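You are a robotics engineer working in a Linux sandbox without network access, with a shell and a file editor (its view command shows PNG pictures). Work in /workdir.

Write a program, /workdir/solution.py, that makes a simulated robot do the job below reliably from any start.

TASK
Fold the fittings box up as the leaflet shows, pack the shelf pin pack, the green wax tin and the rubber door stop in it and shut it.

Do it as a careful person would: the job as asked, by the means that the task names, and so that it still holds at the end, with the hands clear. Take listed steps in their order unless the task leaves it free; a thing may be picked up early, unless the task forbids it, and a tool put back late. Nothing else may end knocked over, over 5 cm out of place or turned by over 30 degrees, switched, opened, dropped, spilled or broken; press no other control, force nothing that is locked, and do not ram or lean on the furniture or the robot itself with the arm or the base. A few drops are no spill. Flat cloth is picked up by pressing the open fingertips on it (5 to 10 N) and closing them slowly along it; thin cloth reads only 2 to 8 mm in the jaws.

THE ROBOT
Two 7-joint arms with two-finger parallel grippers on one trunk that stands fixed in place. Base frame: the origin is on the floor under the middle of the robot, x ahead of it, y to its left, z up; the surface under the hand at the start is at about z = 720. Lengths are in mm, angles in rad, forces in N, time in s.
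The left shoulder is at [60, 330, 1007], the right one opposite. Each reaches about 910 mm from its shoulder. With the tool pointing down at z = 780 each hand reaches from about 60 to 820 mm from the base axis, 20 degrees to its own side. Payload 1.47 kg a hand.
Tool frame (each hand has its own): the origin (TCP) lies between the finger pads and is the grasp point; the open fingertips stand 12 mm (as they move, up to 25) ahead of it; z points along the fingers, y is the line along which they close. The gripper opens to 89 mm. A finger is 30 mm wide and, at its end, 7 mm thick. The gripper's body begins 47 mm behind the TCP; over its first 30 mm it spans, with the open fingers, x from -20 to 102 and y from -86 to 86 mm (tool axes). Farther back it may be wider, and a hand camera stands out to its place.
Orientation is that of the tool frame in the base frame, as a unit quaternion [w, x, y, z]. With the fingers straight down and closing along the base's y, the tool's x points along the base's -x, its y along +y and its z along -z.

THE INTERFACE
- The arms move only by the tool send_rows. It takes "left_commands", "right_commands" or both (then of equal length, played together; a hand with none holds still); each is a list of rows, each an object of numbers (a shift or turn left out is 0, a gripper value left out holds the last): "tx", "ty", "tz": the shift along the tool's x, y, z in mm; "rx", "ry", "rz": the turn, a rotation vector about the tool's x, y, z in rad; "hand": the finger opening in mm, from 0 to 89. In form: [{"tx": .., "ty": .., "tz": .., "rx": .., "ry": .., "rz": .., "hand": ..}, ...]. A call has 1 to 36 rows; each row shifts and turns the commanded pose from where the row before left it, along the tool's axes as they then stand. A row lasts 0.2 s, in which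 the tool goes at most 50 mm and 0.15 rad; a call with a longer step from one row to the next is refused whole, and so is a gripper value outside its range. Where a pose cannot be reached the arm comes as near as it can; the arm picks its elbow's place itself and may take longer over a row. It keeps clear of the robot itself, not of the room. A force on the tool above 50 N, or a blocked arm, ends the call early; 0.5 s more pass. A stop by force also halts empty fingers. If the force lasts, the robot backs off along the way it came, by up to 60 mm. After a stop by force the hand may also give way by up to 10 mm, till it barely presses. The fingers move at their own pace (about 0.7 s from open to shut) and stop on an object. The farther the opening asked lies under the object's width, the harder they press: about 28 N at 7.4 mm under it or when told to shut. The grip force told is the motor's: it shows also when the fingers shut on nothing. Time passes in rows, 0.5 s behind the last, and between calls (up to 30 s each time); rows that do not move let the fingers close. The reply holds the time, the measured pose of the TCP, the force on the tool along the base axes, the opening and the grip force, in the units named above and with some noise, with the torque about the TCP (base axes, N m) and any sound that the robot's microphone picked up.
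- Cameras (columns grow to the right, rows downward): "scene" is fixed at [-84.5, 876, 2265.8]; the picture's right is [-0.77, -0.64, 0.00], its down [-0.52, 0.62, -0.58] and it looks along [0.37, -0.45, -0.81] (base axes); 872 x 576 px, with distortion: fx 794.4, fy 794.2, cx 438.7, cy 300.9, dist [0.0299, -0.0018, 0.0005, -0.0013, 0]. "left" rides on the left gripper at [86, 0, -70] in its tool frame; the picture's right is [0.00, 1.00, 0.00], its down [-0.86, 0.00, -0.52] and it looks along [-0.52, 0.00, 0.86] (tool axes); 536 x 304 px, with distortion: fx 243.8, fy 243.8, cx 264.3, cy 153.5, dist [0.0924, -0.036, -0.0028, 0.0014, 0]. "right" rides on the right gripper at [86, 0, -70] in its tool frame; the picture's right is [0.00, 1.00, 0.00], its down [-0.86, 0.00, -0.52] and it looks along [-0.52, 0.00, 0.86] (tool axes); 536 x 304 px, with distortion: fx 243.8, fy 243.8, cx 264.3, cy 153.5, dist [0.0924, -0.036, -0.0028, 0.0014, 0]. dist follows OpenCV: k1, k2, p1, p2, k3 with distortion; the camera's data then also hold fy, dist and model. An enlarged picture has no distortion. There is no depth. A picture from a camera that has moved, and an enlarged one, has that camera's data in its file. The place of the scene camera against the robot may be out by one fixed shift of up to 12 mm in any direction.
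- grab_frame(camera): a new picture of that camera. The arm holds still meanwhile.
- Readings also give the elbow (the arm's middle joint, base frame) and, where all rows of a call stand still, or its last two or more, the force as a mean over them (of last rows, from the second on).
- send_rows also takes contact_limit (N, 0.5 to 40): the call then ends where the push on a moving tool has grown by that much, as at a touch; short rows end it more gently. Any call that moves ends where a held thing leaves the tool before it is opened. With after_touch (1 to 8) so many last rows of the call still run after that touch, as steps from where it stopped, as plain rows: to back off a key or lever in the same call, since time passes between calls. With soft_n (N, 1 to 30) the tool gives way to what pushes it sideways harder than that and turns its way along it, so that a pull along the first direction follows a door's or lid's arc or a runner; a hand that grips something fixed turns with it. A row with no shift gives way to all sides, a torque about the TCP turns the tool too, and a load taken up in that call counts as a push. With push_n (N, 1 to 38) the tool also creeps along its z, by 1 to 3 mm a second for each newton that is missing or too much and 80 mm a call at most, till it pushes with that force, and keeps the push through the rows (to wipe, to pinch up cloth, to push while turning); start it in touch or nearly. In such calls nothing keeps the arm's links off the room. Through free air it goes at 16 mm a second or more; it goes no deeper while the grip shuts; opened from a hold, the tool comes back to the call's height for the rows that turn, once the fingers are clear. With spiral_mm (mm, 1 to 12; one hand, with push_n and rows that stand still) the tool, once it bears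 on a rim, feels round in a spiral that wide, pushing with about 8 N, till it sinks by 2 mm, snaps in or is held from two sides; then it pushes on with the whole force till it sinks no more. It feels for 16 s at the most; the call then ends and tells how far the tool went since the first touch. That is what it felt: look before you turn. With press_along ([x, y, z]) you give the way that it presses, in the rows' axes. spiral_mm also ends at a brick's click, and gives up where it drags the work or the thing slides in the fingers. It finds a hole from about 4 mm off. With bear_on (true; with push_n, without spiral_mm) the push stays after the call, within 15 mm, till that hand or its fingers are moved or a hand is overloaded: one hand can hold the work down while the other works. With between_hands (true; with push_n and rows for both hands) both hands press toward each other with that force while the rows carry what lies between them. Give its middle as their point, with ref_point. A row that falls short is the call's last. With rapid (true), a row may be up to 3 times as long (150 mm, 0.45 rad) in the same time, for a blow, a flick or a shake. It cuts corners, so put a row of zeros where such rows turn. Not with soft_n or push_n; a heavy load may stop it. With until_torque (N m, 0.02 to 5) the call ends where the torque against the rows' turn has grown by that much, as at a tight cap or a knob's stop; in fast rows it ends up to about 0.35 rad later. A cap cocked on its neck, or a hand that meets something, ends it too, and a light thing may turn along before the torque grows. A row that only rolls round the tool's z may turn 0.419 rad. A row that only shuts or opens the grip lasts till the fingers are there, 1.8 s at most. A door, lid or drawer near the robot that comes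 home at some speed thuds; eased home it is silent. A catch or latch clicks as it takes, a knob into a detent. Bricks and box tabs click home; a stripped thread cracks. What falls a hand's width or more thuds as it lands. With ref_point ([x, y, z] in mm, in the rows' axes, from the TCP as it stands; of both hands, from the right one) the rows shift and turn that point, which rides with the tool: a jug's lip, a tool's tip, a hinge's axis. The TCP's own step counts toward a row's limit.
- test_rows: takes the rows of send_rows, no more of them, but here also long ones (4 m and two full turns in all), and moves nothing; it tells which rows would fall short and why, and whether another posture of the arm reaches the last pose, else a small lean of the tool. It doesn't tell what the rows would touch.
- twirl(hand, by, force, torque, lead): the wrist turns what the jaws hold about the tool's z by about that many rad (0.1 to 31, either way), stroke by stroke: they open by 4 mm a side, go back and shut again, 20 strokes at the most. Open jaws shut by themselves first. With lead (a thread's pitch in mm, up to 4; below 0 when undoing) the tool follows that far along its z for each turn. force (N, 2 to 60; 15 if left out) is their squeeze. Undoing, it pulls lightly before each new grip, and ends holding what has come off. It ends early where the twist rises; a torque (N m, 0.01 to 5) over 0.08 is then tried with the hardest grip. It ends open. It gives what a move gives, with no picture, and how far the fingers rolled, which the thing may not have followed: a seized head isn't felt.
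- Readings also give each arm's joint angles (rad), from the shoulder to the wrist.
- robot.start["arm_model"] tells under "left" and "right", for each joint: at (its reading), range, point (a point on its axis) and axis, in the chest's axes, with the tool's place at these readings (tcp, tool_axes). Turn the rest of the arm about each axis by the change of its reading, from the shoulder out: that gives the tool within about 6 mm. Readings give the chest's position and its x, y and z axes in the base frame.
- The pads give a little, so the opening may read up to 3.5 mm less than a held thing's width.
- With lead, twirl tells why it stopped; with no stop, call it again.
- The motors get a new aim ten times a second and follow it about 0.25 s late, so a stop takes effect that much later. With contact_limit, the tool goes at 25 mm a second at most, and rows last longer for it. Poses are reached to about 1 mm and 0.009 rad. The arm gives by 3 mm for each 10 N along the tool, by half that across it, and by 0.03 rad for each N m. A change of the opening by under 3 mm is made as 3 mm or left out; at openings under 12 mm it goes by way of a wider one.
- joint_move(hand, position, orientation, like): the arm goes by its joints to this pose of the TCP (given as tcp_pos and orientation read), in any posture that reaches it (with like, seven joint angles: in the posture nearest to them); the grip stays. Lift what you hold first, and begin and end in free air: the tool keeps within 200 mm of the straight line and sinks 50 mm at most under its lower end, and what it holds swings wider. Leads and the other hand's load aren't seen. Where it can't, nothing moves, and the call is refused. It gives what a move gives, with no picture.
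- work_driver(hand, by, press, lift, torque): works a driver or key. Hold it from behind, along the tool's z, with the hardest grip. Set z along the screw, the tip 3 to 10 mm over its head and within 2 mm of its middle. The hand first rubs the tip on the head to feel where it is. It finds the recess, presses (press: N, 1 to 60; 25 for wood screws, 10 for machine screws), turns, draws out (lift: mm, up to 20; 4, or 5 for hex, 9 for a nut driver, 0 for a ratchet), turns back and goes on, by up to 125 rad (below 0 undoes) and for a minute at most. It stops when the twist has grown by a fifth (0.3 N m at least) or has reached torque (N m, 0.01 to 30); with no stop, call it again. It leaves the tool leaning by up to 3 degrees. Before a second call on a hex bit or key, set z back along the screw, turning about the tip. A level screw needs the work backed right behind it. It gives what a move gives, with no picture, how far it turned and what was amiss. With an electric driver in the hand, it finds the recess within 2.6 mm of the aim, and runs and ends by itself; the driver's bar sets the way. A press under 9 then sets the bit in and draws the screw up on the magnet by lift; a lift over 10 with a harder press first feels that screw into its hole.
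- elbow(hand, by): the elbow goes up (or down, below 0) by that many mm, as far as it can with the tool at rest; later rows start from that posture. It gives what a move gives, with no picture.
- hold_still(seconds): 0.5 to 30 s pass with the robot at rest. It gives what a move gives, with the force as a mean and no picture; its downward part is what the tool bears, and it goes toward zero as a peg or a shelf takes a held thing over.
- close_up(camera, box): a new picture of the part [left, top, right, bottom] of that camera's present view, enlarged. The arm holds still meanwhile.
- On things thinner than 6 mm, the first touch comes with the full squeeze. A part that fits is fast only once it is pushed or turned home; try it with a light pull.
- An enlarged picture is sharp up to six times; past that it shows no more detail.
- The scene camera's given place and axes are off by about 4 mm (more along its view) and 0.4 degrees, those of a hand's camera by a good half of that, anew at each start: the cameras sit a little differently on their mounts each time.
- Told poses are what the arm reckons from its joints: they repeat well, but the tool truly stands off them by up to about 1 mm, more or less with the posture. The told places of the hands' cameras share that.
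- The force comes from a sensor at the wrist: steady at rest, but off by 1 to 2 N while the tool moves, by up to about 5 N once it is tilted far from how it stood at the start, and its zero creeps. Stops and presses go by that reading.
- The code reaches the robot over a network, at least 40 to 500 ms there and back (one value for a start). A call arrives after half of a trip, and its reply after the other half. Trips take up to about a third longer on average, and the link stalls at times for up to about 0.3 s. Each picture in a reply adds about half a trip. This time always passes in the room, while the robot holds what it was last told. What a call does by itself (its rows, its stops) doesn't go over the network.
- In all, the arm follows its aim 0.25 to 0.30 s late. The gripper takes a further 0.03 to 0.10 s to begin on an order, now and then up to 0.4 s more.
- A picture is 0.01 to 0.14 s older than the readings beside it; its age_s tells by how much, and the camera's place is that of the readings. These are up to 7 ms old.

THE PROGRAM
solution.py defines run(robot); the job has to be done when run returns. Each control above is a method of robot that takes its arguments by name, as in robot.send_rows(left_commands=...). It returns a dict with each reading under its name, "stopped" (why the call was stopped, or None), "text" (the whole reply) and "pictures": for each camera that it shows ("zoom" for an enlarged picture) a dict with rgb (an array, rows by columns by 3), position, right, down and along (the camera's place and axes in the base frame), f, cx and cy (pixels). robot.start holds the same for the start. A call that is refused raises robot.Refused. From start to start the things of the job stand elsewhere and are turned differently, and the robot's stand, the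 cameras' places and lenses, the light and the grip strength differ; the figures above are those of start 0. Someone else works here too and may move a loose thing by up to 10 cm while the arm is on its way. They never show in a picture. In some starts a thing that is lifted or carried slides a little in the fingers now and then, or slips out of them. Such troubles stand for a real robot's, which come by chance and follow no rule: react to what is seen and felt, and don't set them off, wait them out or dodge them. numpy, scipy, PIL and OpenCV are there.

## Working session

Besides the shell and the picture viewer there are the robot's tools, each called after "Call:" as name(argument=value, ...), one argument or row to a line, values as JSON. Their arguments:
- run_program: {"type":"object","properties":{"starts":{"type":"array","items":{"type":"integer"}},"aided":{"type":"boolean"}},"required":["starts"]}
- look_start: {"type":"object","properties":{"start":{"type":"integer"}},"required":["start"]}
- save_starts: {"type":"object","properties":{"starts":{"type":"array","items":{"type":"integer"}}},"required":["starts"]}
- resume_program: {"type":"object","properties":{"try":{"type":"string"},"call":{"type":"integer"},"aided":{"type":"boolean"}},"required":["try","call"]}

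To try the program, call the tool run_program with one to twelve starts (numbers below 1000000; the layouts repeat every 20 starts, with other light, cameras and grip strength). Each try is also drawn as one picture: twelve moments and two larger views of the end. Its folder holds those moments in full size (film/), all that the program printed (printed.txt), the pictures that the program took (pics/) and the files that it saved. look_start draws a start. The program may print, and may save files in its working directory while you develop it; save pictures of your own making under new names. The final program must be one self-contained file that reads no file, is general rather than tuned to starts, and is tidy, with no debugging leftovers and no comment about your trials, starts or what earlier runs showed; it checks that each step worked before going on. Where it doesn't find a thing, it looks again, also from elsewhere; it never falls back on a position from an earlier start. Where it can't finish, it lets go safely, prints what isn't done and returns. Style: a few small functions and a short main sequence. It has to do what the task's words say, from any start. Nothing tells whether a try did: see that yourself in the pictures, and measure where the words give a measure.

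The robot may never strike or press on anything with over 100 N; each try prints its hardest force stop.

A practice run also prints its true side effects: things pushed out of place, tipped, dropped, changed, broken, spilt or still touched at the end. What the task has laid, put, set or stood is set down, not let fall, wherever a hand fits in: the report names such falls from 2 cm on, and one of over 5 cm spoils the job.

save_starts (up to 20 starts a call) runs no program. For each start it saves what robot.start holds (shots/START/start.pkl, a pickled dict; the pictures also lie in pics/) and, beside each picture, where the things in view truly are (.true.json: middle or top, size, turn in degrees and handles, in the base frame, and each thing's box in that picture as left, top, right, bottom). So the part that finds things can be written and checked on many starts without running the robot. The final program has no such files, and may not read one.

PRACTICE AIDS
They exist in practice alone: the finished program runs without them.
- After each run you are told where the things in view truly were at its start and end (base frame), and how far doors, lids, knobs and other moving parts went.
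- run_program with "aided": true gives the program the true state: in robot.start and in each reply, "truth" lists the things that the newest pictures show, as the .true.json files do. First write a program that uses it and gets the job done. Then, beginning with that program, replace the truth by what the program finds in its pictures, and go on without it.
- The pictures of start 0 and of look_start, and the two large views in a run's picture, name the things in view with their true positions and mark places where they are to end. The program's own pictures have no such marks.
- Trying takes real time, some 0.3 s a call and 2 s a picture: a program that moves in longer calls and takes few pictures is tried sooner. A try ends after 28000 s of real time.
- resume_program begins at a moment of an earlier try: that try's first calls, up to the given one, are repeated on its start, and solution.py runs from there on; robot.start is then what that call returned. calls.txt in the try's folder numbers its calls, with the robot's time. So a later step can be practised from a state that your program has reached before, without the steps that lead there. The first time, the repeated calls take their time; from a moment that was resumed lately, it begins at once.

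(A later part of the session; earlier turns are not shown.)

```bash
cd /workdir; cat dev/moves.py
```

```text
# ---- The hands' moves ----

class Box:
    """Where the box lies. Its axes: x across the sides, y from the front wall to the lid, z up."""

    def __init__(self, x, y, yaw, z=TABLE):
        self.origin, self.yaw, self.axes = vec(x, y, z), yaw, turn(Z, yaw)

    def shifted(self, by):
        x, y, z = self.origin + by
        return Box(x, y, self.yaw, z)

    def world(self, points):
        return self.origin + np.asarray(points) @ self.axes.T

    def local(self, points):
        return (points - self.origin) @ self.axes

    def toward(self, other, t):
        return Box(*(self.origin + (other.origin - self.origin) * t)[:2], self.yaw + wrap(other.yaw - self.yaw) * t)

    def near(self, other, mm, degrees):
        return np.linalg.norm(self.origin - other.origin) < mm and abs(wrap(self.yaw - other.yaw)) < degrees

    def stance(self, hand, point, heading=180, lean=0, gap=0.0, cant=0):
        """A pose given in the box's axes; the hand's top leans along y by lean and along x by cant."""
        return Pose(self.world(point), wrist_range(hand, heading + self.yaw), self.axes[:2, :2] @ (cant, lean), gap)


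def travel(arms, hand, pose, height=115.0):
    """Up, across, and gently down to a pose."""
    here, above = arms.aim[hand], pose.raised(max(TABLE + height, pose.tip[2]))
    if here.tip[2] < TABLE + height - 3:
        arms.go({hand: [here.raised(TABLE + height)]})
    arms.settle(hand, above)
    arms.go({hand: [above]}, pace=25)
    if pose.tip[2] < above.tip[2]:
        arms.go({hand: [pose]}, pace=5, contact_limit=12)


def press(arms, hand, force, floor):
    """Bring the push of a hand that bears on something to this force, going no lower than floor."""
    for _ in range(4):
        lacking = arms.force(hand) - force * Z
        if arms.measured(hand).tip[2] < floor:
            raise Trouble(f'the {hand} hand found nothing to press on')
        if np.linalg.norm(lacking) > 2.5:
            arms.go({hand: [arms.pushing(hand, arms.aim[hand], lacking)] * 3}, pace=4)


def hold(arms, hand, pose, force):
    """Set the lowest edge of the shut fingertips on the spot pose.tip and press down there."""
    pose = pose.shifted(Z * (abs(pose.axes[2, :2]) @ (PAD_WIDTH / 2 - 2, PAD_THICK - 1)))
    travel(arms, hand, pose.shifted(Z * 20))
    arms.tare(hand, pose.shifted(Z * 7))
    arms.go({hand: [pose, *[arms.pushing(hand, pose, -min(force, 15) * Z)] * 3]}, pace=4)
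    press(arms, hand, force, pose.tip[2] - 6)


def release(arms, hand, height=115.0):
    """Ease off whatever the hand bears on, and lift it."""
    at = replace(arms.measured(hand), gap=arms.aim[hand].gap)
    arms.go({hand: [at.shifted(Z * 1), at.shifted(Z * 4), at.raised(max(TABLE + height, at.tip[2] + 8))]}, pace=15)


def finger_shape(gap, side):
    """Corners of one finger in tool axes, from the point between the fingertips."""
    pad = [(x * 14, side * (gap / 2 + y), z) for x in (-1, 1) for y in (0, 6) for z in (0, -30)]
    return np.array(pad + [(x * 8, side * (gap / 2 + 13), -12) for x in (-1, 1)])


def twice(poses):
    """Each pose for two rows, so that the arm, which lags, does not cut the corners."""
    return [pose for pose in poses for _ in range(2)]


def drag(arms, box, goal):
    """Slide the flat blank under a fingertip of each hand; it turns more readily while it also slides to and fro."""
    spots = {'left': -146, 'right': 190}

    def finger(hand, box, z):
        tip = box.world((0, spots[hand], z))
        return Pose(tip, 0.0, unit((SHOULDER[hand] - tip)[:2]) * 30, 0.0)

    for hand in HANDS:
        hold(arms, hand, finger(hand, box, CARD), 15)
    sunk = {hand: arms.aim[hand].tip - finger(hand, box, 0).tip for hand in HANDS}
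    places = [box.toward(goal, t).shifted(-Y * 30 * np.sin(3 * np.pi * t) ** 2) for t in np.linspace(0, 1, 60)]
    arms.go({hand: [finger(hand, place, 0).shifted(sunk[hand]) for place in places] for hand in HANDS}, pace=15)
    for hand in HANDS:
        release(arms, hand)


class FlatPanel:
    """A panel that lies on the table. One shut hand raises it by its cut edge, while the other holds the blank down."""

    def __init__(self, arms, hand, box, hinge, out, width, push=16):
        self.arms, self.hand, self.holder = arms, hand, HANDS[1 - HANDS.index(hand)]
        self.width, self.push, self.slack, self.out = width, push, 0.0, box.axes @ vec(*out, 0)
        self.seen = self.base = box.stance(hand, (*hinge, 0), 90 if out[0] else 180).shifted(self.out * PAD_FACE)
        self.held = arms.aim[self.holder]

    def at(self, s, z, along=0.0, up=0.0):
        """The finger's face s from the crease and z over the table, pushing outward and upward with these forces."""
        return self.arms.pushing(self.hand, self.base.shifted(self.out * s + Z * z), self.out * along + Z * up)

    def turning(self, angle, hold=0):
        """The finger with the panel at this angle: on its edge, hold above the fingertip, and later on its face."""
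        (s, c), on_edge = sincos(angle), np.clip((85 - angle) / 40, 0, 1)
        push, lift = self.push * on_edge, 200 / self.width * min(1, angle / 15)
        radius, drop = (self.width, np.interp(angle, [42, 67], [hold, 9])) if angle < 90 else (self.width - 9, 0)
        radius -= self.slack * on_edge
        return self.at(self.slack + radius * c + 1.5 * s, 1.5 + radius * s - 1.5 * c - drop,
                       -push * c - lift * s, -push * s + lift * c)

    def go(self, way, pace, braced=False):
        held = self.arms.pushing(self.holder, self.held, self.out * self.push / 2 * braced)
        self.arms.go({self.hand: way, self.holder: [held]}, pace=pace)

    def catch(self):
        """Feel for the table and then for the edge, and bear against it. Returns how far off they lay, or None."""
        arms, hand, width = self.arms, self.hand, self.width
        self.base = replace(self.base, lean=-4 * self.out[:2])
        travel(arms, hand, self.at(width + 7, 20))
        arms.tare(hand, self.at(width + 7, 4))
        self.go([self.at(width + 7, -1)] * 2, 0.7)
        self.base = start = self.base.raised(arms.measured(hand).tip[2])
        self.go([self.at(width + 7, 0, -1.5, -3.5), self.at(width, 0, -4, -3.5)], 1.2)
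        for _ in range(4):
            self.go([self.at(width, 0, -self.push, -2.5)] * 3, 2, braced=True)
            lacking = self.push - self.out @ arms.force(hand)
            if lacking < 1.5:
                break
            self.base = self.base.shifted(-self.out * (self.out @ arms.give(hand) @ self.out) * lacking)
        if lacking > 5:
            self.base = start
            return None
        felt = arms.measured(hand).tip - self.out * width
        self.slack = self.out @ (felt - self.base.tip)
        return self.out * (self.out @ (felt - self.seen.tip)) + Z * (start.tip[2] - 0.4 - self.seen.tip[2])

    def lift(self):
        """Push on the caught edge while rising, so that friction takes it along."""
        self.go([self.turning(angle) for angle in (5, 10, 15, 20, 28, 35, 42, 42)], 3, braced=True)

    def tilt(self):
        """Bend a panel that has been caught so far that it stays off the table."""
        self.lift()
        self.base = replace(self.base, lean=vec(0, 0))
        self.go([self.turning(angle) for angle in (55, 67, 75, 75)], 4)
        self.go([self.at(self.width * 0.7 + self.slack, self.width * 0.6), self.at(self.width + 12, 15)], 8)

    def bend_over(self, upto, squash=0):
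        """Lift the edge, take a deeper hold, and bend the panel well past upright, since it springs halfway back."""
        if self.catch() is not None:
            self.lift()
        self.base, edge = replace(self.base, lean=vec(0, 0)), self.width + self.slack
        self.go([self.at(edge + 4, self.width / 2), self.at(edge + 4, 1.5), self.at(edge - 4, 1.5)], 4)
        self.go([self.turning(angle, 6) for angle in (16, 20, 28, 35, 45, 45)], 3, braced=True)
        self.go([self.turning(angle, 6) for angle in (*range(55, upto - 3, 12), upto, upto)], 4)
        if squash:
            for _ in range(3):
                lacking = squash - self.arms.force(self.hand)[2]
                if lacking > 2.5:
                    self.go([self.arms.pushing(self.hand, self.arms.aim[self.hand], -Z * lacking)] * 3, 3)
            self.arms.call('hold_still', seconds=4)
        away = [self.at(25 + self.slack, self.width - 5), self.at(28 + self.slack, self.width + 20)]
        self.go([self.turning(angle) for angle in range(upto, 84, -10)] + away, 6)


def set_upright(arms, box, hinge, angle):
    """Pinch a panel that was bent over and leave it at angle."""
    outward, (s, c) = np.sign(hinge[0]), sincos(angle)

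    def across(r, gap):
        point = hinge[0] + outward * r * c, hinge[1], 1.5 + r * s
        return box.stance('right', point, 90, gap=gap, cant=outward * (90 - angle))

    if np.linalg.norm(arms.aim['right'].tip - across(65, 50).tip) > 60:
        travel(arms, 'right', across(65, 50), 80)
    arms.go({'right': [across(65, 50)] * 3 + [across(14, 50)] + [across(14, 0)] * 6}, pace=15)
    arms.go({'right': [across(14, 30)] * 3 + [across(65, 30)]}, pace=15)


def fold_ear(arms, box, sx, sy):
    """Swing an ear in with one finger, then pinch it against its side so that the crease keeps it there.

    The finger leans out and rises as it goes, which lifts the ear's tip clear of the slot under it."""
    root, inward, along = vec(sx * 101.5, sy * 73.5, 0), vec(-sx, 0, 0), vec(0, sy, 0)
    tool = box.axes.T @ box.stance('right', root, 90).axes
    side = np.sign(tool[:, 1] @ inward)

    def at(offset, gap, cant):
        return box.stance('right', root + turn(Y, sx * cant) @ offset, 90, gap=gap, cant=sx * cant)

    def swinging(angle, up=0, off=0):
        gap = np.interp(angle, [15, 60], [0, 50])
        radius = np.interp(angle, [-15, 15, 45, 90], [36, 45, 39, 29])
        z = np.interp(angle, [45, 105], [17, 24]) + up
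        s, c = sincos(angle)
        ear, normal = along * c + inward * s, -along * s + inward * c
        corners = (finger_shape(gap, side) if angle > 0 else np.r_[finger_shape(0, 1), finger_shape(0, -1)]) @ tool.T
        middle = tool[:, 1] * side * (gap / 2 + 3) * (angle > 0)
        return at(ear * radius - normal * (1.5 + off + ((corners - middle) @ normal).max()) - middle + Z * z, gap, 7)

    def pinching(gap):
        return at(-along * 28 + inward * (gap / 2 - 2) + Z * 22, gap, 3)

    travel(arms, 'right', swinging(-50, up=45, off=8), 80)
    arms.go({'right': [swinging(-50, off=8)] * 2}, pace=5, contact_limit=12)
    arms.go({'right': [swinging(angle) for angle in (-45, -30, -15, 0, 15, 30, 45, 60, 60, 60, 75, 90, 105, 120, 135)]
             + [pinching(gap) for gap in (36, 24, 12, 12, 12)]}, pace=8)
    arms.go({'right': [pinching(24), pinching(36)] + [swinging(angle) for angle in (135, 120, 105, 90, 80)]
             + [swinging(80, up=55)]}, pace=10)


def outer_tip(arms, box, y, z, lean, gap=0, push=0, down=0):
    """The left hand at the front wall, with the pad edge of its outer fingertip at (y, z)."""
    s, c = sincos(lean)
    pose = box.stance('left', (-25, y + gap / 2 * c, z + gap / 2 * s), 180, -lean, gap)
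    return arms.pushing('left', pose, box.axes @ vec(0, push, -down))


def raise_front(arms, box):
    """Lift the front wall from below, then bear on its narrow top and edge inward until that tips over."""
    edge = partial(outer_tip, arms, box)

    def rising(angle):
        s, c = sincos(angle)
        return edge(-81.5 - 60 * c, 60 * s - 3, 33, 0, 4)

    travel(arms, 'left', edge(-190, 20, 33))
    arms.go({'left': [edge(-183, 6, 33)]}, pace=15)
    arms.go({'left': [edge(-155, 6, 33)] + [rising(angle) for angle in range(12, 91, 13)]}, pace=5)
    arms.go({'left': twice([edge(-75, 60, 20, 0, 3), edge(-75, 59, 0, 0, 3)])}, pace=3, spin=0.06)
    arms.go({'left': twice(edge(-75, z, 0, 0, 1, down) for z, down in ((53, 12), (50, 20), (48, 28)))}, pace=3)
    for y in np.arange(-75, -64, 1.5):
        arms.go({'left': [edge(y, 48, 0, 0, 1, 30)] * 4}, pace=3)
        if (height := box.local(arms.measured('left').tip)[2]) < 51:
            break
    if not 43 < height < 51:
        raise Trouble("the wall's top did not tip over")


def crease_inner_wall(arms, box):
    """Slide lightly from the wall's top onto the inner wall and bend that down, so that it stays bent."""
    edge = partial(outer_tip, arms, box)
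    way = (-73, 56, 5), (-60, 56, 8), (-45, 56, 8), (-50, 55, 8), (-50, 46, 12), (-50, 36, 12), (-50, 26, 10)
    arms.go({'left': twice(edge(y, z, 0, 0, 0, down) for y, z, down in way)}, pace=3)
    arms.go({'left': [edge(-52, 42, 0), edge(-72, 56, 0), edge(-90, 80, 0)]}, pace=8)


def roll_front(arms, box):
    """Back the front wall with one finger and roll the inner wall over the ears with the other, into a pinch."""
    edge = partial(outer_tip, arms, box)

    def backing(angle, radius):
        s, c = sincos(angle)
        return edge(-76.5 - radius * c - 1.5 * s, 1.5 + radius * s - 1.5 * c, 45, 85, 6)

    def rolling(bend):
        (sh, ch), (s, c) = sincos(bend / 2), sincos(bend)
        y, z = 1.5 + 6.8 * sh + 32 * s - 1.5 * c, 46.5 + 6.8 * ch + 32 * c + 1.5 * s
        low = np.interp(bend, [90, 120, 150, 180], [20, 19, 16, 14.5])
        down = np.interp(bend, [70, 90, 180], [0, 4, 0])
        return edge(-78, low, np.degrees(np.arctan2(z - low, y)), np.hypot(z - low, y), 7, down)

    def closing(y, z, lean, up=0):
        """The pad edge of the inner fingertip at (y, z), the outer pad on the front wall."""
        s, c = sincos(lean)
        gap = max(0, (y + 78) * c + (z - (48 if lean < 0 else z)) * s)
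        return edge(y - gap * c, z - gap * s, lean, gap, 2, -up)

    travel(arms, 'left', edge(-125, 80, 25, 85), 140)
    arms.go({'left': [edge(-130, 40, 45, 85), edge(-115, 27, 45, 85)]}, pace=8)
    arms.go({'left': twice(backing(*step) for step in ((55, 35), (75, 30), (90, 20)))}, pace=4, spin=0.06)
    arms.go({'left': twice(rolling(bend) for bend in (70, 90, 105, 120, 135))}, pace=4, spin=0.06)
    ends = [closing(-51, 20, 5), closing(-55, 18, -6), closing(-60, 18, -8, 3), closing(-65, 18, -8, 6),
            closing(-70, 18, -8, 6)]
    arms.go({'left': twice(twice(ends)) + [replace(ends[-1], gap=0)] * 5 + [edge(-73, 21, 0)] * 2}, pace=4, spin=0.06)


def pinch_front(arms, box):
    """The tabs drag on the floor: where the two walls have not met, pinch them again lower down."""
    edge = partial(outer_tip, arms, box)
    for _ in range(4):
        gap = arms.measured('left').gap
        if 4 * CARD < gap < 8 * CARD:
            lower = [edge(-79, z, 0, gap + 8) for z in (21, 21, 7, 7)]
            arms.go({'left': lower + [edge(-78, 7, 0, gap)] + [edge(-73, 8, 0)] * 6}, pace=4)
    if not 2.6 * CARD < arms.measured('left').gap < 6 * CARD:
        raise Trouble('the inner wall did not roll over')


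def press_tabs_home(arms, box):
    """The right hand presses on the wall's top as the left lets go, until both tabs have clicked into their slots."""
    opened = replace(arms.aim['left'], gap=30)
    release(arms, 'right')
    hold(arms, 'right', box.stance('right', (72, -73, 51), 90, cant=20), 15)
    for _ in range(3):
        press(arms, 'right', 34, TABLE + 42)
        arms.go({'left': [opened] * 4})
        press(arms, 'right', 36, TABLE + 42)
        if arms.clicks >= 2:
            break
        press(arms, 'right', 20, TABLE + 42)
        arms.go({'left': [replace(opened, gap=0)] * 5})
    arms.go({'left': [opened] * 3 + [opened.raised(TABLE + 110)]}, pace=10)
    release(arms, 'right')
    if arms.clicks < 2:
        raise Trouble('the tabs were not heard to click home')


def slide_tray(arms, box, goal):
    """Take the tray by its front wall and slide it."""
    def grip(box, gap, z=22):
        return box.stance('left', (0, -73, z), gap=gap)

    travel(arms, 'left', grip(box, 28))
    arms.go({'left': [grip(box, 0)] * 5 + [grip(goal, 0)] * 2 + [grip(goal, 28)] * 4 + [grip(goal, 28, 115)]}, pace=12)


def crease_back_wall(arms, box):
    """Take the lid by its near wing, which keeps it straight, and swing it up about the back wall's crease."""
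    def by_wing(angle, gap, back=0, pull=0):
        swing = turn(X, angle)
        pose = box.stance('right', vec(97, 76.5, 1.5) + swing @ vec(0, 100, 16.5), 270, 55 - angle, gap)
        return arms.pushing('right', pose.shifted(-pose.axes[:, 2] * back), box.axes @ swing @ Y * pull)

    travel(arms, 'right', by_wing(0, 40, 100), 130)
    arms.tare('right', by_wing(0, 40))
    arms.go({'right': [by_wing(0, 0)] * 5})
    arms.go({'right': [by_wing(angle, 0, 0, 3) for angle in (5, 10, 20, 30, 45, 60, 75, 85, 90, 90)]},
            pace=8, spin=0.08)
    arms.go({'right': [by_wing(angle, 0) for angle in (75, 60, 50)] + [by_wing(50, 40)] * 4
             + [by_wing(50, 40, 70), by_wing(50, 40, 70).shifted(Z * 100)]}, pace=12)


def astride(box, lid, back=0):
    """The right hand across the back edge: a finger behind the back wall, one on the lid at this turn from upright."""
    s, c = sincos(lid)
    front, rear = vec(76.5 - 76 * s + 1.5 * c, 46.2 + 76 * c + 1.5 * s), vec(78.5 + back, 37)
    span = rear - front
    lean = np.degrees(np.arctan2(-span[1], span[0]))
    return box.stance('right', (0, *(front + rear) / 2), 180, lean, np.hypot(*span))


def swing_lid(arms, box):
    """Push the lid up and over while the left hand holds the tray, until the right hand is astride the back edge."""
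    def behind(wall, lid, r, gap):
        """The front finger on the lid's outer face, r from the lid's crease."""
        (sw, cw), (s, c) = sincos(wall), sincos(wall + lid)
        along, out = vec(0, c, s), vec(0, s, -c)
        tool = box.axes.T @ box.stance('right', (0, 0, 0), 180, 45).axes
        side = -np.sign(tool[1, 1])
        corners = finger_shape(gap, side) @ tool.T
        crease = vec(0, 76.5 + 44.7 * cw, 1.5 + 44.7 * sw)
        point = crease + along * (r - tool[:, 1] @ along * side * gap / 2) + out * (1.5 - (corners @ out).min())
        return box.stance('right', point, 180, 45, gap)

    travel(arms, 'right', behind(22, 0, 150, 0).shifted(Z * 110), 200)
    arms.go({'right': [behind(22, 0, 150, 0)]}, pace=25)
    arms.tare('right', behind(22, 0, 120, 0))
    arms.go({'right': [behind(wall, 0, 120, 0) for wall in (35, 50, 70, 90)]}, pace=10)
    arms.go({'right': [behind(90, 15, 100, 40)] + [behind(90, 30, 76, 85)] * 2}, pace=6)
    release(arms, 'left', 60)
    arms.go({'left': [box.stance('left', (0, -130, 80), 180, -45)] * 2}, pace=10)
    arms.go({'right': [behind(90, lid, 76, 85) for lid in (38, 46)] + [astride(box, lid) for lid in (55, 60, 68, 68)]},
            pace=4)


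def tuck_flap(arms, box, start):
    """The left hand bends the flap in and guides it past the front wall, as the right lowers the lid from start."""
    def tucking(lid, flap, r, off=0, push=0):
        """The fingertip on the flap, r from its crease but clear of the front wall; flap is its turn from upright."""
        (s, c), (sf, cf) = sincos(lid), sincos(flap)
        crease = vec(80 - 143.8 * s, 46.2 + 143.8 * c)
        point = crease + min(r, 143.8 * c - 7) * vec(-sf, cf) + vec(cf, sf) * (1.5 + off + 3.9 * abs(cf + sf))
        return arms.pushing('left', box.stance('left', (0, *point), 180, -45), box.axes @ Y * push)

    bending = (122, 28, 8), (137, 27, 0, 2), (152, 25, 0, 3), (167, 23, 0, 4), (185, 21, 0, 5)
    lowering = range(start, 85, 2)
    arms.go({'left': [tucking(start, 122, 28, 30)] * 2}, pace=10)
    arms.go({'left': [tucking(start, *step) for step in bending]}, pace=3)
    arms.go({'right': twice(astride(box, lid) for lid in lowering),
             'left': twice(tucking(lid, 185, 21, 0, 5) for lid in lowering)}, pace=10)
    arms.go({'left': [tucking(84, 180, 8, 35).shifted(Z * 4)]}, pace=5)
    arms.go({'right': [astride(box, 88)] * 3}, pace=2)
    arms.go({'right': [astride(box, 88, 6)] * 3 + [astride(box, 88, 6).shifted(Z * 80)]}, pace=8)


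def press_lid(arms, box):
    """Push the lid's front down until it lies level with the walls."""
    level = box.stance('right', (0, -40, 45))
    travel(arms, 'right', level.shifted(Z * 65))
    arms.move({'right': [level] * 4}, pace=4, contact_limit=8)
    release(arms, 'right')
```

```bash
cd /workdir; cat dev/see.py; cat dev/e.py; cat dev/dbg.py; cat mk.sh; cat runs/092_start278/printed.txt; ls runs/092_start278/pics | tail -60
```

```text
# ---- Seeing ----

def mirrored(outline):
    return [(-x, y) for x, y in outline[1::-1] + outline[:1:-1]]


def strip(half, start, end, half_at_end=None):
    way, far = np.sign(end - start), half_at_end or half
    return [(-way * half, start), (way * half, start), (way * far, end), (-way * far, end)]


# The flat blank: each panel's parent and its outline, anticlockwise, beginning with the crease between the two.
PANELS = {'base': (None, strip(101.5, -76.5, 76.5)),
          'front wall': ('base', strip(101.5, -76.5, -121.5)),
          'wall top': ('front wall', strip(101.5, -121.5, -128.3)),
          'inner wall': ('wall top', strip(96, -128.3, -171.5)),
          'back wall': ('base', strip(101.5, 76.5, 121.2)),
          'lid': ('back wall', strip(98, 121.2, 265)),
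          'flap': ('lid', strip(94, 265, 301, 80))}
for SIDE, SHAPE in (('near', list), ('far', mirrored)):
    PANELS.update({
        f'{SIDE} side': ('base', SHAPE([(101.5, 73.5), (101.5, -73.5), (147, -73.5), (147, 73.5)])),
        f'{SIDE} front ear': (f'{SIDE} side',
                              SHAPE([(145, -73.5), (104, -73.5), (104, -131), (135, -131), (145, -110)])),
        f'{SIDE} back ear': (f'{SIDE} side',
                             SHAPE([(103, 73.5), (145, 73.5), (145, 105), (135, 124.5), (103, 124.5)])),
        f'{SIDE} wing': ('lid', SHAPE([(97, 257), (97, 128), (109, 133), (119, 143), (135, 167), (135, 243)]))})


def panel_corners(folds):
    """The corners of every panel in the box's axes, with the creases bent by these angles."""
    frames, corners = {None: (np.eye(3), np.zeros(3))}, []
    for name, (parent, outline) in PANELS.items():
        flat = np.c_[outline, np.full(len(outline), CARD / 2)]
        bend, (axes, shift) = turn(flat[1] - flat[0], folds.get(name, 0)), frames[parent]
        frames[name] = axes, shift = axes @ bend, shift + axes @ (flat[0] - bend @ flat[0])
        corners.append(np.r_[flat - Z * CARD / 2, flat + Z * CARD / 2] @ axes.T + shift)
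    return corners


def draw(shape, bodies):
    """A mask of convex bodies, given by their corners in pixels."""
    mask = np.zeros(shape[:2], np.uint8)
    for corners in bodies:
        cv2.fillConvexPoly(mask, cv2.convexHull(np.int32(np.round(corners * 16))), 1, shift=4)
    return mask


def disc(radius):
    return cv2.getStructuringElement(cv2.MORPH_ELLIPSE, (2 * int(radius) + 1,) * 2)


def ramp(value, no, yes):
    return np.clip((value - no) / (yes - no), 0, 1)


CELL = 2.0
GRID = np.stack(np.meshgrid(np.arange(300, 900, CELL), np.arange(-650, 520, CELL)), -1)    # a plan of the table


def cells(points):
    return (np.asarray(points)[..., :2] - GRID[0, 0]) / CELL


class View:
    """A hand camera's picture, and for each sort of thing a layer that tells where it shows (0 to 1)."""

    def __init__(self, picture):
        self.position, self.axes = vec(*picture['position']), np.array([picture[k] for k in ('right', 'down', 'along')])
        lens = np.array([[picture['f'], 0, picture['cx']], [0, picture['fy'], picture['cy']], [0, 0, 1]])
        self.lens = np.diag([2, 2, 1]) @ lens
        size = 2 * picture['rgb'].shape[1], 2 * picture['rgb'].shape[0]
        maps = cv2.initUndistortRectifyMap(lens, vec(*picture['dist']), None, self.lens, size, cv2.CV_32F)
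        rgb = cv2.GaussianBlur(cv2.remap(np.float32(picture['rgb']), *maps, cv2.INTER_LINEAR), (0, 0), 1.2) + 2
        warm, lit = np.log(rgb[..., 0] / rgb[..., 2]), rgb.min(2) > 60
        table = np.median(rgb[lit & (warm < np.percentile(warm[lit], 20) + 0.1)], 0)
        red, green, blue = np.moveaxis(np.log(rgb / table), 2, 0)
        warm, yellow, bright = red - blue, green - 0.6 * red - 0.4 * blue, (red + green + blue) / 3
        _, blobs = cv2.connectedComponents(np.uint8((rgb / table).max(2) < 0.45))
        fingers = np.isin(blobs, blobs[-1][blobs[-1] > 0]) | (rgb.max(2) < 2.5)
        self.seen = np.float32(1 - cv2.dilate(np.uint8(fingers), disc(4)))
        glare = ramp(bright, 0.2, 0.3) * ramp(warm, 0.5, 0.4)
        self.layers = {
            'card': np.maximum(ramp(warm, 0.1, 0.45), glare / 2),
            'table': ramp(abs(warm), 0.25, 0.15) * ramp(abs(yellow), 0.12, 0.08) * ramp(abs(bright + 0.1), 0.45, 0.35),
            'yellow': np.maximum(ramp(yellow, 0.03, 0.09) * ramp(warm, 0.1, 0.25) * ramp(bright, -0.9, -0.5),
                                 glare / 2),
            'green': ramp(yellow, 0.08, 0.18) * ramp(warm, 0.3, 0.15),
            'black': ramp(bright, -0.35, -0.65) * ramp(abs(warm - 0.15), 0.5, 0.3) * ramp(yellow, 0.2, 0.1)}

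    def pixels(self, points):
        rays = (points - self.position) @ self.axes.T @ self.lens.T
        return rays[..., :2] / np.maximum(rays[..., 2:], 1)

    def evidence(self, layer):
        """1 where the layer shows, -1 where it does not, 0 where the view is blocked."""
        return np.float32((2 * self.layers[layer] - 1) * self.seen)

    def plan(self, layer, height=0.0):
        """The evidence laid out on the grid, for things at that height."""
        pixels = self.pixels(np.dstack([GRID, np.full(GRID.shape[:2], TABLE + height)]))
        return cv2.remap(self.evidence(layer), np.float32(np.clip(pixels, -9, 9999)), None, cv2.INTER_LINEAR)


def match(plan, bodies, yaws):
    """How well (up to 1) a shape stands out from its surroundings on a plan, and where, as a Box."""
    reach = int(max(np.linalg.norm(body[:, :2], axis=1).max() for body in bodies) / CELL) + 12
    found = []
    for yaw in yaws:
        inside = draw((2 * reach + 1,) * 2, [(body @ turn(Z, yaw).T)[:, :2] / CELL + reach for body in bodies])
        around = cv2.dilate(inside, disc(10)) - cv2.dilate(inside, disc(2))
        kernel = np.float32(inside / inside.sum() - around / around.sum()) / 2
        scores = cv2.filter2D(plan, -1, kernel, borderType=cv2.BORDER_CONSTANT)
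        _, score, _, (column, row) = cv2.minMaxLoc(cv2.GaussianBlur(scores, (0, 0), 2))
        found.append((score, *GRID[row, column], yaw))
    score, *place = max(found)
    return score, Box(*place)


def fit_box(view, box, folds, loose=()):
    """Fit the box's silhouette to a view. Returns the box, and its creases with the loose ones as measured."""
    evidence = view.evidence('card')

    def overlap(state):
        box = Box(state['x'], state['y'], state['yaw'], state['z'])
        mask = draw(evidence.shape, [view.pixels(box.world(corners)) for corners in panel_corners(state)])
        unlikely = 5 * (state['z'] - TABLE) ** 2 + sum(abs(state[name] - folds[name]) for name in loose)
        return cv2.mean(evidence, mask)[0] * cv2.countNonZero(mask) - unlikely

    def climb(state, scales, steps):
        best = overlap(state)
        for step in steps:
            before = None
            while best != before:
                before = best
                for name, scale in scales.items():
                    for tried in ({**state, name: state[name] + way * scale * step} for way in (1, -1)):
                        if (score := overlap(tried)) > best:
                            best, state = score, tried
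        return state

    place = {'x': 1, 'y': 1, 'yaw': 0.3, 'z': 2}
    state = climb({**folds, 'x': box.origin[0], 'y': box.origin[1], 'yaw': box.yaw, 'z': TABLE}, place, (6, 2))
    for _ in range(2):
        for name in loose:
            angles = range(-80 if name.endswith(' ear') else 0, 131, 10)
            state = max([state] + [{**state, name: angle} for angle in angles], key=overlap)
        state = climb(state, {**place, **dict.fromkeys(loose, 2)}, (2, 1, 0.4))
    return Box(state['x'], state['y'], state['yaw']), {name: state[name] for name in folds}

def resumed(robot, call, up):
    job = Job(robot); BASE[0] = call
    resume_sync(job.arms)
    job.box = job.goal = tbox()
    job.folds.update({n: 90 for n in job.folds if re.search(up, n)})
    return job

def run(robot):
    job = resumed(robot, 206, 'side|ear$')
    arms = job.arms
    for h in HANDS: arms.aim[h] = replace(arms.aim[h], gap=0)
    edge = partial(outer_tip, arms, job.box)
    def rising(angle):
        s, c = sincos(angle)
        return edge(-81.5 - 60 * c, 60 * s - 3, 33, 0, 4)
    arms.go({'left': [edge(-183, 6, 33)]}, pace=15)
    arms.go({'left': [edge(-155, 6, 33)] + [rising(angle) for angle in range(12, 91, 13)]}, pace=5)
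    arms.go({'left': twice([edge(-75, 60, 20, 0, 3), edge(-75, 59, 0, 0, 3)])}, pace=3, spin=0.06)
    let_go(arms)
    job.inspect({'front wall': 90, 'wall top': 90, 'inner wall': 90})
    fold_front(job)
    print('again')
    hold(arms, 'right', job.box.stance('right', (0, 45, CARD), 180, 25), 30)
    arms.clicks = 0
    def again():
        roll_front(arms, job.box); pinch_front(arms, job.box); press_tabs_home(arms, job.box)
    job.attempt('again', again)
    job.inspect({'front wall': 90, 'wall top': 90, 'inner wall': 90})


# ---------------- development only ----------------
import sys, json, pickle
_log = open('log.txt', 'w')
_print = print
def print(*a, **k): _print(*a, file=_log, flush=True, **k)
np.set_printoptions(precision=1, suppress=True, linewidth=220)
MODEL = {'left': {'at': [0.68801, -0.26267, -0.24958, 2.12476, -0.0672, 1.27252, -2.67507], 'range': [[-3.05433, 3.05433], [-2.02458, 2.05949], [-3.05433, 3.05433], [-0.05236, 3.15905], [-3.05433, 3.05433], [-1.65806, 3.10669], [-3.05433, 3.05433]], 'point': [[60.0, 330.0, 0.0], [60.0, 330.0, 0.0], [1.2, 378.3, 282.9], [47.4, 357.1, 296.2], [362.5, 204.4, 269.4], [362.5, 204.4, 269.4], [430.3, 170.2, 172.4]], 'axis': [[0.0, 0.0, -1.0], [0.635, 0.7725, 0.0], [0.2006, -0.1649, -0.9657], [0.431, 0.9001, -0.0641], [-0.8537, 0.4298, 0.294], [0.4497, 0.8932, 0.0001], [0.0001, -0.0001, 1.0]], 'slides': [False, False, False, False, False, False, False], 'tcp': [430.3, 170.2, 22.6], 'tool_axes': [[-1.0, -0.0001, 0.0001], [-0.0001, 1.0, 0.0001], [-0.0001, 0.0001, -1.0]]}, 'right': {'at': [1.47533, -0.43825, -0.86446, 2.01638, -0.33179, 1.42558, -2.43386], 'range': [[-3.05433, 3.05433], [-2.02458, 2.05949], [-3.05433, 3.05433], [-0.05236, 3.15905], [-3.05433, 3.05433], [-1.65806, 3.10669], [-3.05433, 3.05433]], 'point':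 [[60.0, -330.0, 0.0], [60.0, -330.0, 0.0], [48.1, -453.8, 265.3], [90.8, -426.9, 279.8], [372.5, -218.5, 303.7], [372.5, -218.5, 303.7], [430.4, -168.9, 207.0]], 'axis': [[0.0, 0.0, 1.0], [-0.9954, 0.0954, 0.0], [-0.0405, -0.4224, 0.9055], [-0.5804, 0.7476, 0.3228], [0.7513, 0.6445, -0.1418], [-0.651, 0.759, 0.0003], [0.0021, 0.0022, -1.0]], 'slides': [False, False, False, False, False, False, False], 'tcp': [430.7, -168.5, 57.2], 'tool_axes': [[-1.0, -0.0012, -0.0021], [-0.0012, 1.0, 0.0022], [0.0021, 0.0022, -1.0]]}}
TRUTH, SHOWN, NCALL, BASE = {}, {}, [0], [0]
def _note(r):
    for t in r.get('truth') or []: TRUTH[t['name']] = t
def tbox():
    t = TRUTH['fittings box']
    return Box(*t['centre'][:2], t['yaw'])
def ang(n): return TRUTH['fittings box ' + n]['now']
def angles():
    out = []
    for k, t in sorted(TRUTH.items()):
        if 'now' in t and 'fittings' in k and abs(t['now'] - SHOWN.get(k, 0)) > 0.7:
            SHOWN[k] = t['now']
            out.append(f"{k[13:].replace('right ', 'R').replace('left ', 'L').replace(' ', '_')}={t['now']:.0f}")
    for k in ('fittings box', 'shelf pin pack', 'green wax tin', 'rubber door stop'):
        if k in TRUTH:
            t = TRUTH[k]; v = (*map(int, t['centre']), int(t['yaw'] % 360), t['tilt'])
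            if k not in SHOWN or max(abs(p - q) for p, q in zip(v, SHOWN[k])) > 1:
                SHOWN[k] = v; out.append(f"{k.split()[-1]}={v}".replace(' ', ''))
    return ' '.join(out)
_init, _call = Arms.__init__, Arms.call
def init(self, robot):
    robot.start.setdefault('arm_model', MODEL)
    _note(robot.start); _init(self, robot)
def call(self, control, **kw):
    r = _call(self, control, **kw); _note(r); NCALL[0] += 1
    f, names = sys._getframe(1), []
    while f and f.f_code.co_name != 'run':
        if 'self' not in f.f_locals and f.f_code.co_name not in ('attempt', '<lambda>', '<listcomp>', '<dictcomp>'): names.append(f'{f.f_code.co_name}:{f.f_lineno}')
        f = f.f_back
    s = f"[{NCALL[0] + BASE[0]}] {'<'.join(names[:2])} "
    if control in ('grab_frame', 'close_up'):
        json.dump(TRUTH, open(f'truth_{NCALL[0] + BASE[0]:03d}.json', 'w')); s += control
    else:
        box = tbox() if 'fittings box' in TRUTH else Box(540, -170, 180)
        for h in HANDS:
            if h + '_commands' in kw or kw.get('hand') == h or np.linalg.norm(self.force(h)) > 3:
                m = self.measured(h); F = box.axes.T @ self.force(h); p = box.local(m.tip)
                s += f"{h[0].upper()}({p[0]:.0f},{p[1]:.0f},{p[2]:.1f}) F({F[0]:.0f},{F[1]:.0f},{F[2]:.0f}) " + (f"w{m.gap:.1f} " if m.gap > 0.5 else '')
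    print(s, angles(), ('STOP ' + r['stopped'][:110]) if r.get('stopped') else '')
    for l in r['text'].split('\n'):
        if re.search('sound|click|thud|heard|crack|short', l) and 'truth' not in l: print('   >>', l[:200])
    return r
Arms.__init__, Arms.call = init, call
def resume_sync(a):
    for h in HANDS:
        if np.linalg.norm(a.force(h)) > 4: a.aim[h] = a.pushing(h, a.aim[h], -a.force(h))
if 'fit_box' in globals():
    _fit, _spot, _match = fit_box, spot_item, match
    def tname(n): return 'fittings box ' + n.replace('near', 'right').replace('far', 'left').replace('wing', 'lid wing').replace('flap', 'lid flap')
    def fit_box(view, box, folds, loose=()):
        box, f = _fit(view, box, folds, loose); s = LAST[0][0]
        t = TRUTH.get('fittings box')
        print(f"   fit {s:.2f}", (f"err {(box.origin[:2] - t['centre'][:2])} {wrap(box.yaw - t['yaw']):.1f}" if t else f'{box.origin[:2]} {box.yaw:.1f}'),
              ' '.join(f"{n.replace(' ', '_')}:{f[n]:.0f}/{TRUTH.get(tname(n), {}).get('now', -999):.0f}" for n in loose))
        return box, f
    LAST = [None]
    def match(*a, **k):
        LAST[0] = _match(*a, **k); return LAST[0]
    def spot_item(view, item, *a):
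        r = _spot(view, item, *a); s = r[0]; x, y = r[1].origin[:2]; yaw = r[1].yaw; t = TRUTH.get(item.name)
        print(f"   spot {item.name.split()[-1]} {s:.2f}", (f"err {vec(x, y) - t['centre'][:2]}" + (f" {wrap(2 * (yaw - t['yaw'])) / 2:.0f}" if item.length > item.width else '')) if t else (x, y, yaw)) if s > 0.4 else None
        return r
#!/bin/sh
cat dev/arm.py dev/moves.py $(for f in "$@"; do echo dev/$f.py; done) dev/dbg.py > solution.py && python3 -m py_compile solution.py
Trying to roll the front wall: the wall's top did not tip over
Trying to pack the shelf pin pack: the fingers missed the shelf pin pack
Trying to pack the shelf pin pack: stopped in row 11 (left hand): the force on the tool changed by as much as was asked; the commanded pose now lies on the row's line, as far along as the tool got
Trying to pack the shelf pin pack: stopped in row 11 (left hand): the force on the tool changed by as much as was asked; the commanded pose now lies on the row's line, as far along as the tool got
Trying to pack the shelf pin pack: stopped in row 11 (left hand): the force on the tool changed by as much as was asked; the commanded pose now lies on the row's line, as far along as the tool got
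Trying to pack the shelf pin pack: stopped in row 11 (left hand): the force on the tool changed by as much as was asked; the commanded pose now lies on the row's line, as far along as the tool got
Trying to pack the shelf pin pack: stopped in row 11 (left hand): the force on the tool changed by as much as was asked; the commanded pose now lies on the row's line, as far along as the tool got
Stopped: could not pack the shelf pin pack. Not done: pack the shelf pin pack, pack the green wax tin, pack the rubber door stop, shut the box.
400_right.json
400_right.png
412_right.json
412_right.png
415_right.json
415_right.png
451_right.json
451_right.png
486_right.json
486_right.png
517_right.json
517_right.png
522_left.json
522_left.png
525_left.json
525_left.png
528_left.json
528_left.png
538_right.json
538_right.png
543_left.json
543_left.png
546_left.json
546_left.png
550_left.json
550_left.png
559_right.json
559_right.png
564_left.json
564_left.png
567_left.json
567_left.png
570_left.json
570_left.png
579_right.json
579_right.png
585_left.json
585_left.png
588_left.json
588_left.png
591_left.json
591_left.png
600_right.json
600_right.png
605_left.json
605_left.png
608_left.json
608_left.png
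611_left.json
611_left.png
620_right.json
620_right.png
626_left.json
626_left.png
629_left.json
629_left.png
632_left.json
632_left.png
641_right.json
641_right.png
```

```bash
cd /workdir; python3 - <<'E'
from PIL import Image
import glob
fs=['522','525','528','543','546','550','570','632']
ims=[Image.open(f'runs/092_start278/pics/{f}_left.png') for f in fs]
W,H=ims[0].size
s=Image.new('RGB',(W*3,H*3))
for i,im in enumerate(ims): s.paste(im,((i%3)*W,(i//3)*H))
s.save('view/f278.png')
E
sed -n 455,512p runs/092_start278/calls.txt | cut -c1-220
```

```text
455 1190.3 s send_rows
456 1191.7 s send_rows
457 1194.0 s joint_move
458 1195.1 s send_rows
459 1195.6 s grab_frame
460 1199.2 s joint_move
461 1201.0 s send_rows
462 1202.5 s joint_move
463 1203.8 s send_rows
464 1204.1 s grab_frame
465 1206.8 s joint_move
466 1207.9 s send_rows
467 1208.3 s grab_frame
468 1211.9 s joint_move
469 1213.0 s send_rows
470 1213.4 s grab_frame
471 1216.2 s send_rows
472 1219.4 s send_rows
473 1221.3 s send_rows
474 1224.5 s send_rows
475 1226.0 s send_rows
476 1229.0 s joint_move
477 1230.1 s send_rows
478 1232.3 s joint_move
479 1233.4 s send_rows
480 1233.8 s grab_frame
481 1237.5 s joint_move
482 1238.6 s send_rows
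483 1240.8 s joint_move
484 1242.0 s send_rows
485 1242.4 s grab_frame
486 1245.2 s joint_move
487 1246.4 s send_rows
488 1246.8 s grab_frame
489 1250.5 s joint_move
490 1251.5 s send_rows
491 1251.9 s grab_frame
492 1254.7 s send_rows
493 1258.0 s send_rows
494 1261.3 s send_rows
495 1263.6 s send_rows
496 1266.5 s joint_move
497 1267.6 s send_rows
498 1269.8 s joint_move
499 1270.9 s send_rows
500 1271.3 s grab_frame
501 1275.1 s joint_move
502 1277.0 s send_rows
503 1279.0 s joint_move
504 1280.1 s send_rows
505 1280.5 s grab_frame
506 1283.1 s joint_move
507 1284.2 s send_rows
508 1284.6 s grab_frame
509 1288.3 s joint_move
510 1289.5 s send_rows
511 1289.9 s grab_frame
512 1292.6 s send_rows
```

View /workdir/view/f278.png

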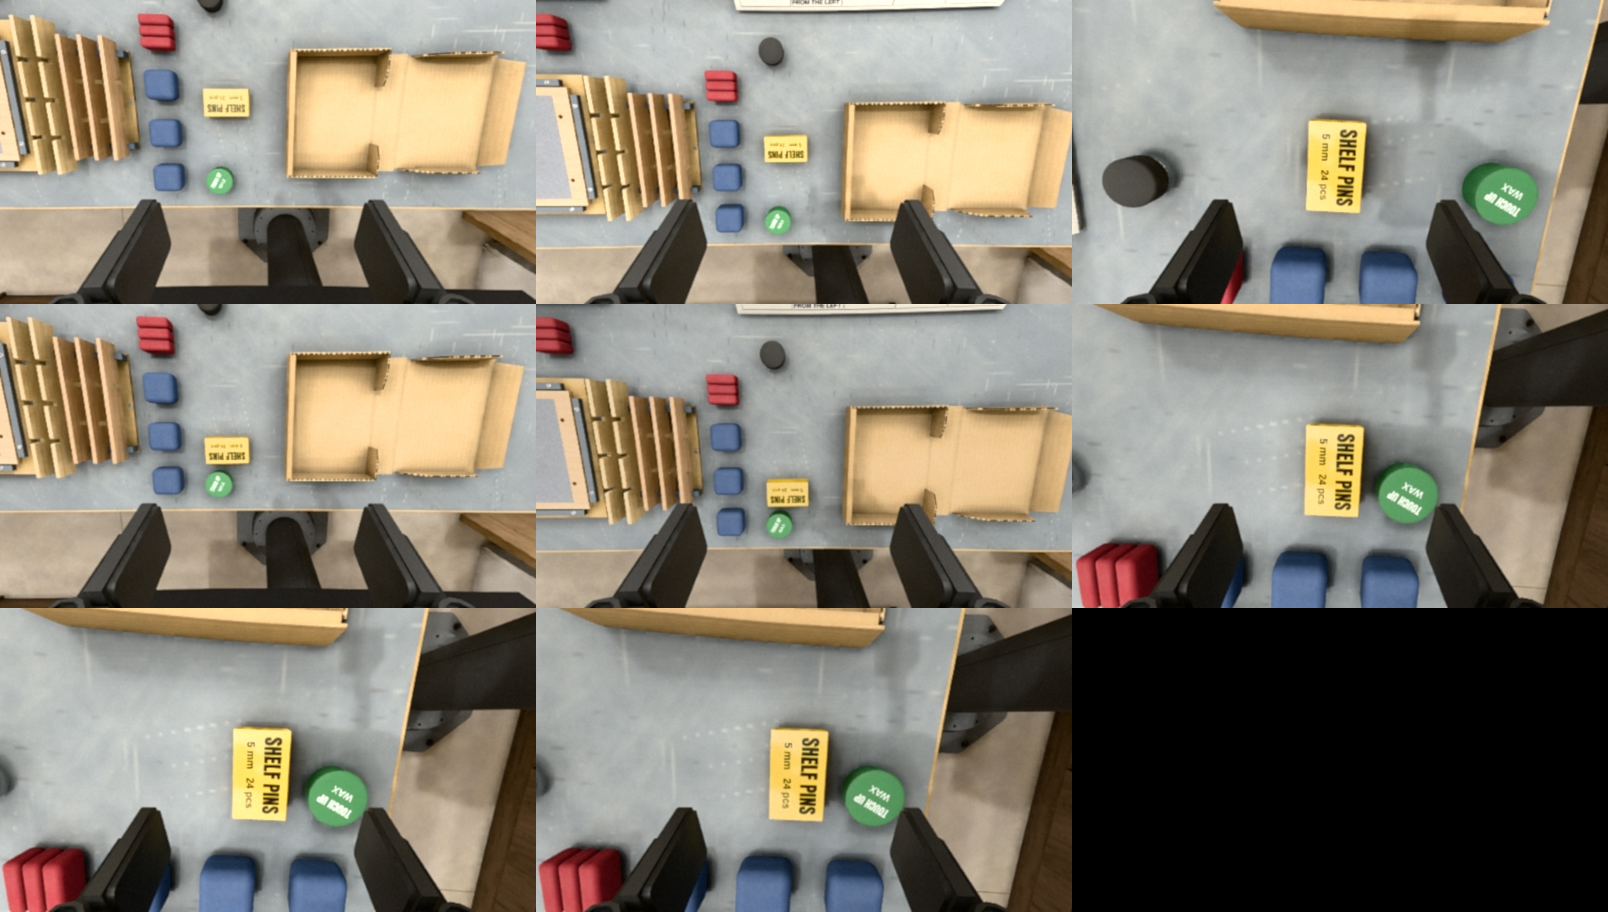

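```bash
cd /workdir; cp dev/job.py dev/job_092.py
# vision errors of the close look, from aided runs
for f in runs/08[4-9]_*/log.txt runs/09*/log.txt; do grep -A1 "picture:.*pick_up.*grab_frame" -B0 $f 2>/dev/null | grep spot; done | sort | awk '{print}' | head -80
grep -h "" runs/092_*/printed.txt | sort | uniq -c | cut -c1-160
```

```text
      1 Stopped: could not pack the shelf pin pack. Not done: pack the shelf pin pack, pack the green wax tin, pack the rubber door stop, shut the box.
     11 The box is folded, packed and shut.
      1 Trying to make room for folding: the fingers missed the green wax tin
      1 Trying to make room for folding: the fingers missed the rubber door stop
      1 Trying to pack the green wax tin: the fingers missed the green wax tin
      1 Trying to pack the rubber door stop: the fingers missed the rubber door stop
      5 Trying to pack the shelf pin pack: stopped in row 11 (left hand): the force on the tool changed by as much as was asked; the commanded pose now lies on 
      2 Trying to pack the shelf pin pack: the fingers missed the shelf pin pack
      1 Trying to roll the front wall: the wall's top did not tip over
```

```bash
cd /workdir; ls runs/08[0-9]_*/log.txt | wc -l; grep -h -A1 "pick_up.*grab_frame" runs/08[0-9]_*/log.txt | grep spot | cut -c1-60 | sort | head -120 | column -c 200
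```

```text
24bash: column: command not found
```

```bash
cd /workdir; grep -h -A1 "pick_up.*grab_frame" runs/08[0-9]_*/log.txt | grep spot | cut -c1-60 | sort | paste - - - | cut -c1-160
```

```text
   spot pack 0.63 err [ 0. -2.] 1	   spot pack 0.63 err [2. 1.] 2	   spot pack 0.69 err [-2. -1.] 2
   spot pack 0.77 err [ 2. -1.] 0	   spot pack 0.77 err [-1.  1.] -2	   spot pack 0.77 err [-1. -3.] -2
   spot pack 0.77 err [1. 0.] -1	   spot pack 0.77 err [2. 0.] -3	   spot pack 0.77 err [2. 0.] 1
   spot pack 0.77 err [2. 2.] 0	   spot pack 0.78 err [1. 0.] 1	   spot pack 0.78 err [1. 0.] 1
   spot pack 0.78 err [2. 4.] 0	   spot pack 0.79 err [-1. -2.] 0	   spot pack 0.79 err [-2. -1.] 1
   spot pack 0.79 err [-3.  3.] -1	   spot pack 0.79 err [-3.  5.] 2	   spot pack 0.81 err [ 4. -1.] -1
   spot pack 0.81 err [-2. -1.] 1	   spot pack 0.81 err [-4. -2.] 0	   spot stop 0.80 err [-5. -3.]
   spot stop 0.82 err [ 1. -1.]	   spot stop 0.85 err [ 1. -3.]	   spot stop 0.85 err [ 2. -3.]
   spot stop 0.85 err [-4. -2.]	   spot stop 0.85 err [1. 0.]	   spot stop 0.86 err [ 1. -1.]
   spot stop 0.86 err [-1. -4.]	   spot stop 0.86 err [-1. -7.]	   spot stop 0.86 err [-2. -2.]
   spot stop 0.86 err [-3. -4.]	   spot stop 0.87 err [-5. -4.]	   spot stop 0.87 err [0. 2.]
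   spot stop 0.88 err [ 0. -6.]	   spot stop 0.88 err [-1. -2.]	   spot stop 0.88 err [-1. -5.]
   spot stop 0.88 err [-1. -5.]	   spot stop 0.88 err [-5. -4.]	   spot stop 0.88 err [0. 1.]
   spot stop 0.88 err [0. 1.]	   spot stop 0.89 err [-1. -4.]	   spot tin 0.77 err [ 0. -1.]
   spot tin 0.77 err [ 0. -2.]	   spot tin 0.77 err [0. 0.]	   spot tin 0.77 err [2. 4.]
   spot tin 0.77 err [3. 0.]	   spot tin 0.78 err [ 0. -1.]	   spot tin 0.78 err [ 1. -1.]
   spot tin 0.78 err [ 3. -2.]	   spot tin 0.78 err [-1.  1.]	   spot tin 0.78 err [-1. -1.]
   spot tin 0.78 err [-3.  0.]	   spot tin 0.78 err [0. 2.]	   spot tin 0.78 err [1. 0.]
   spot tin 0.78 err [1. 1.]	   spot tin 0.78 err [1. 4.]	   spot tin 0.78 err [2. 1.]
   spot tin 0.79 err [-3.  1.]	   spot tin 0.79 err [-3.  1.]	   spot tin 0.79 err [2. 3.]
   spot tin 0.79 err [2. 4.]		
```

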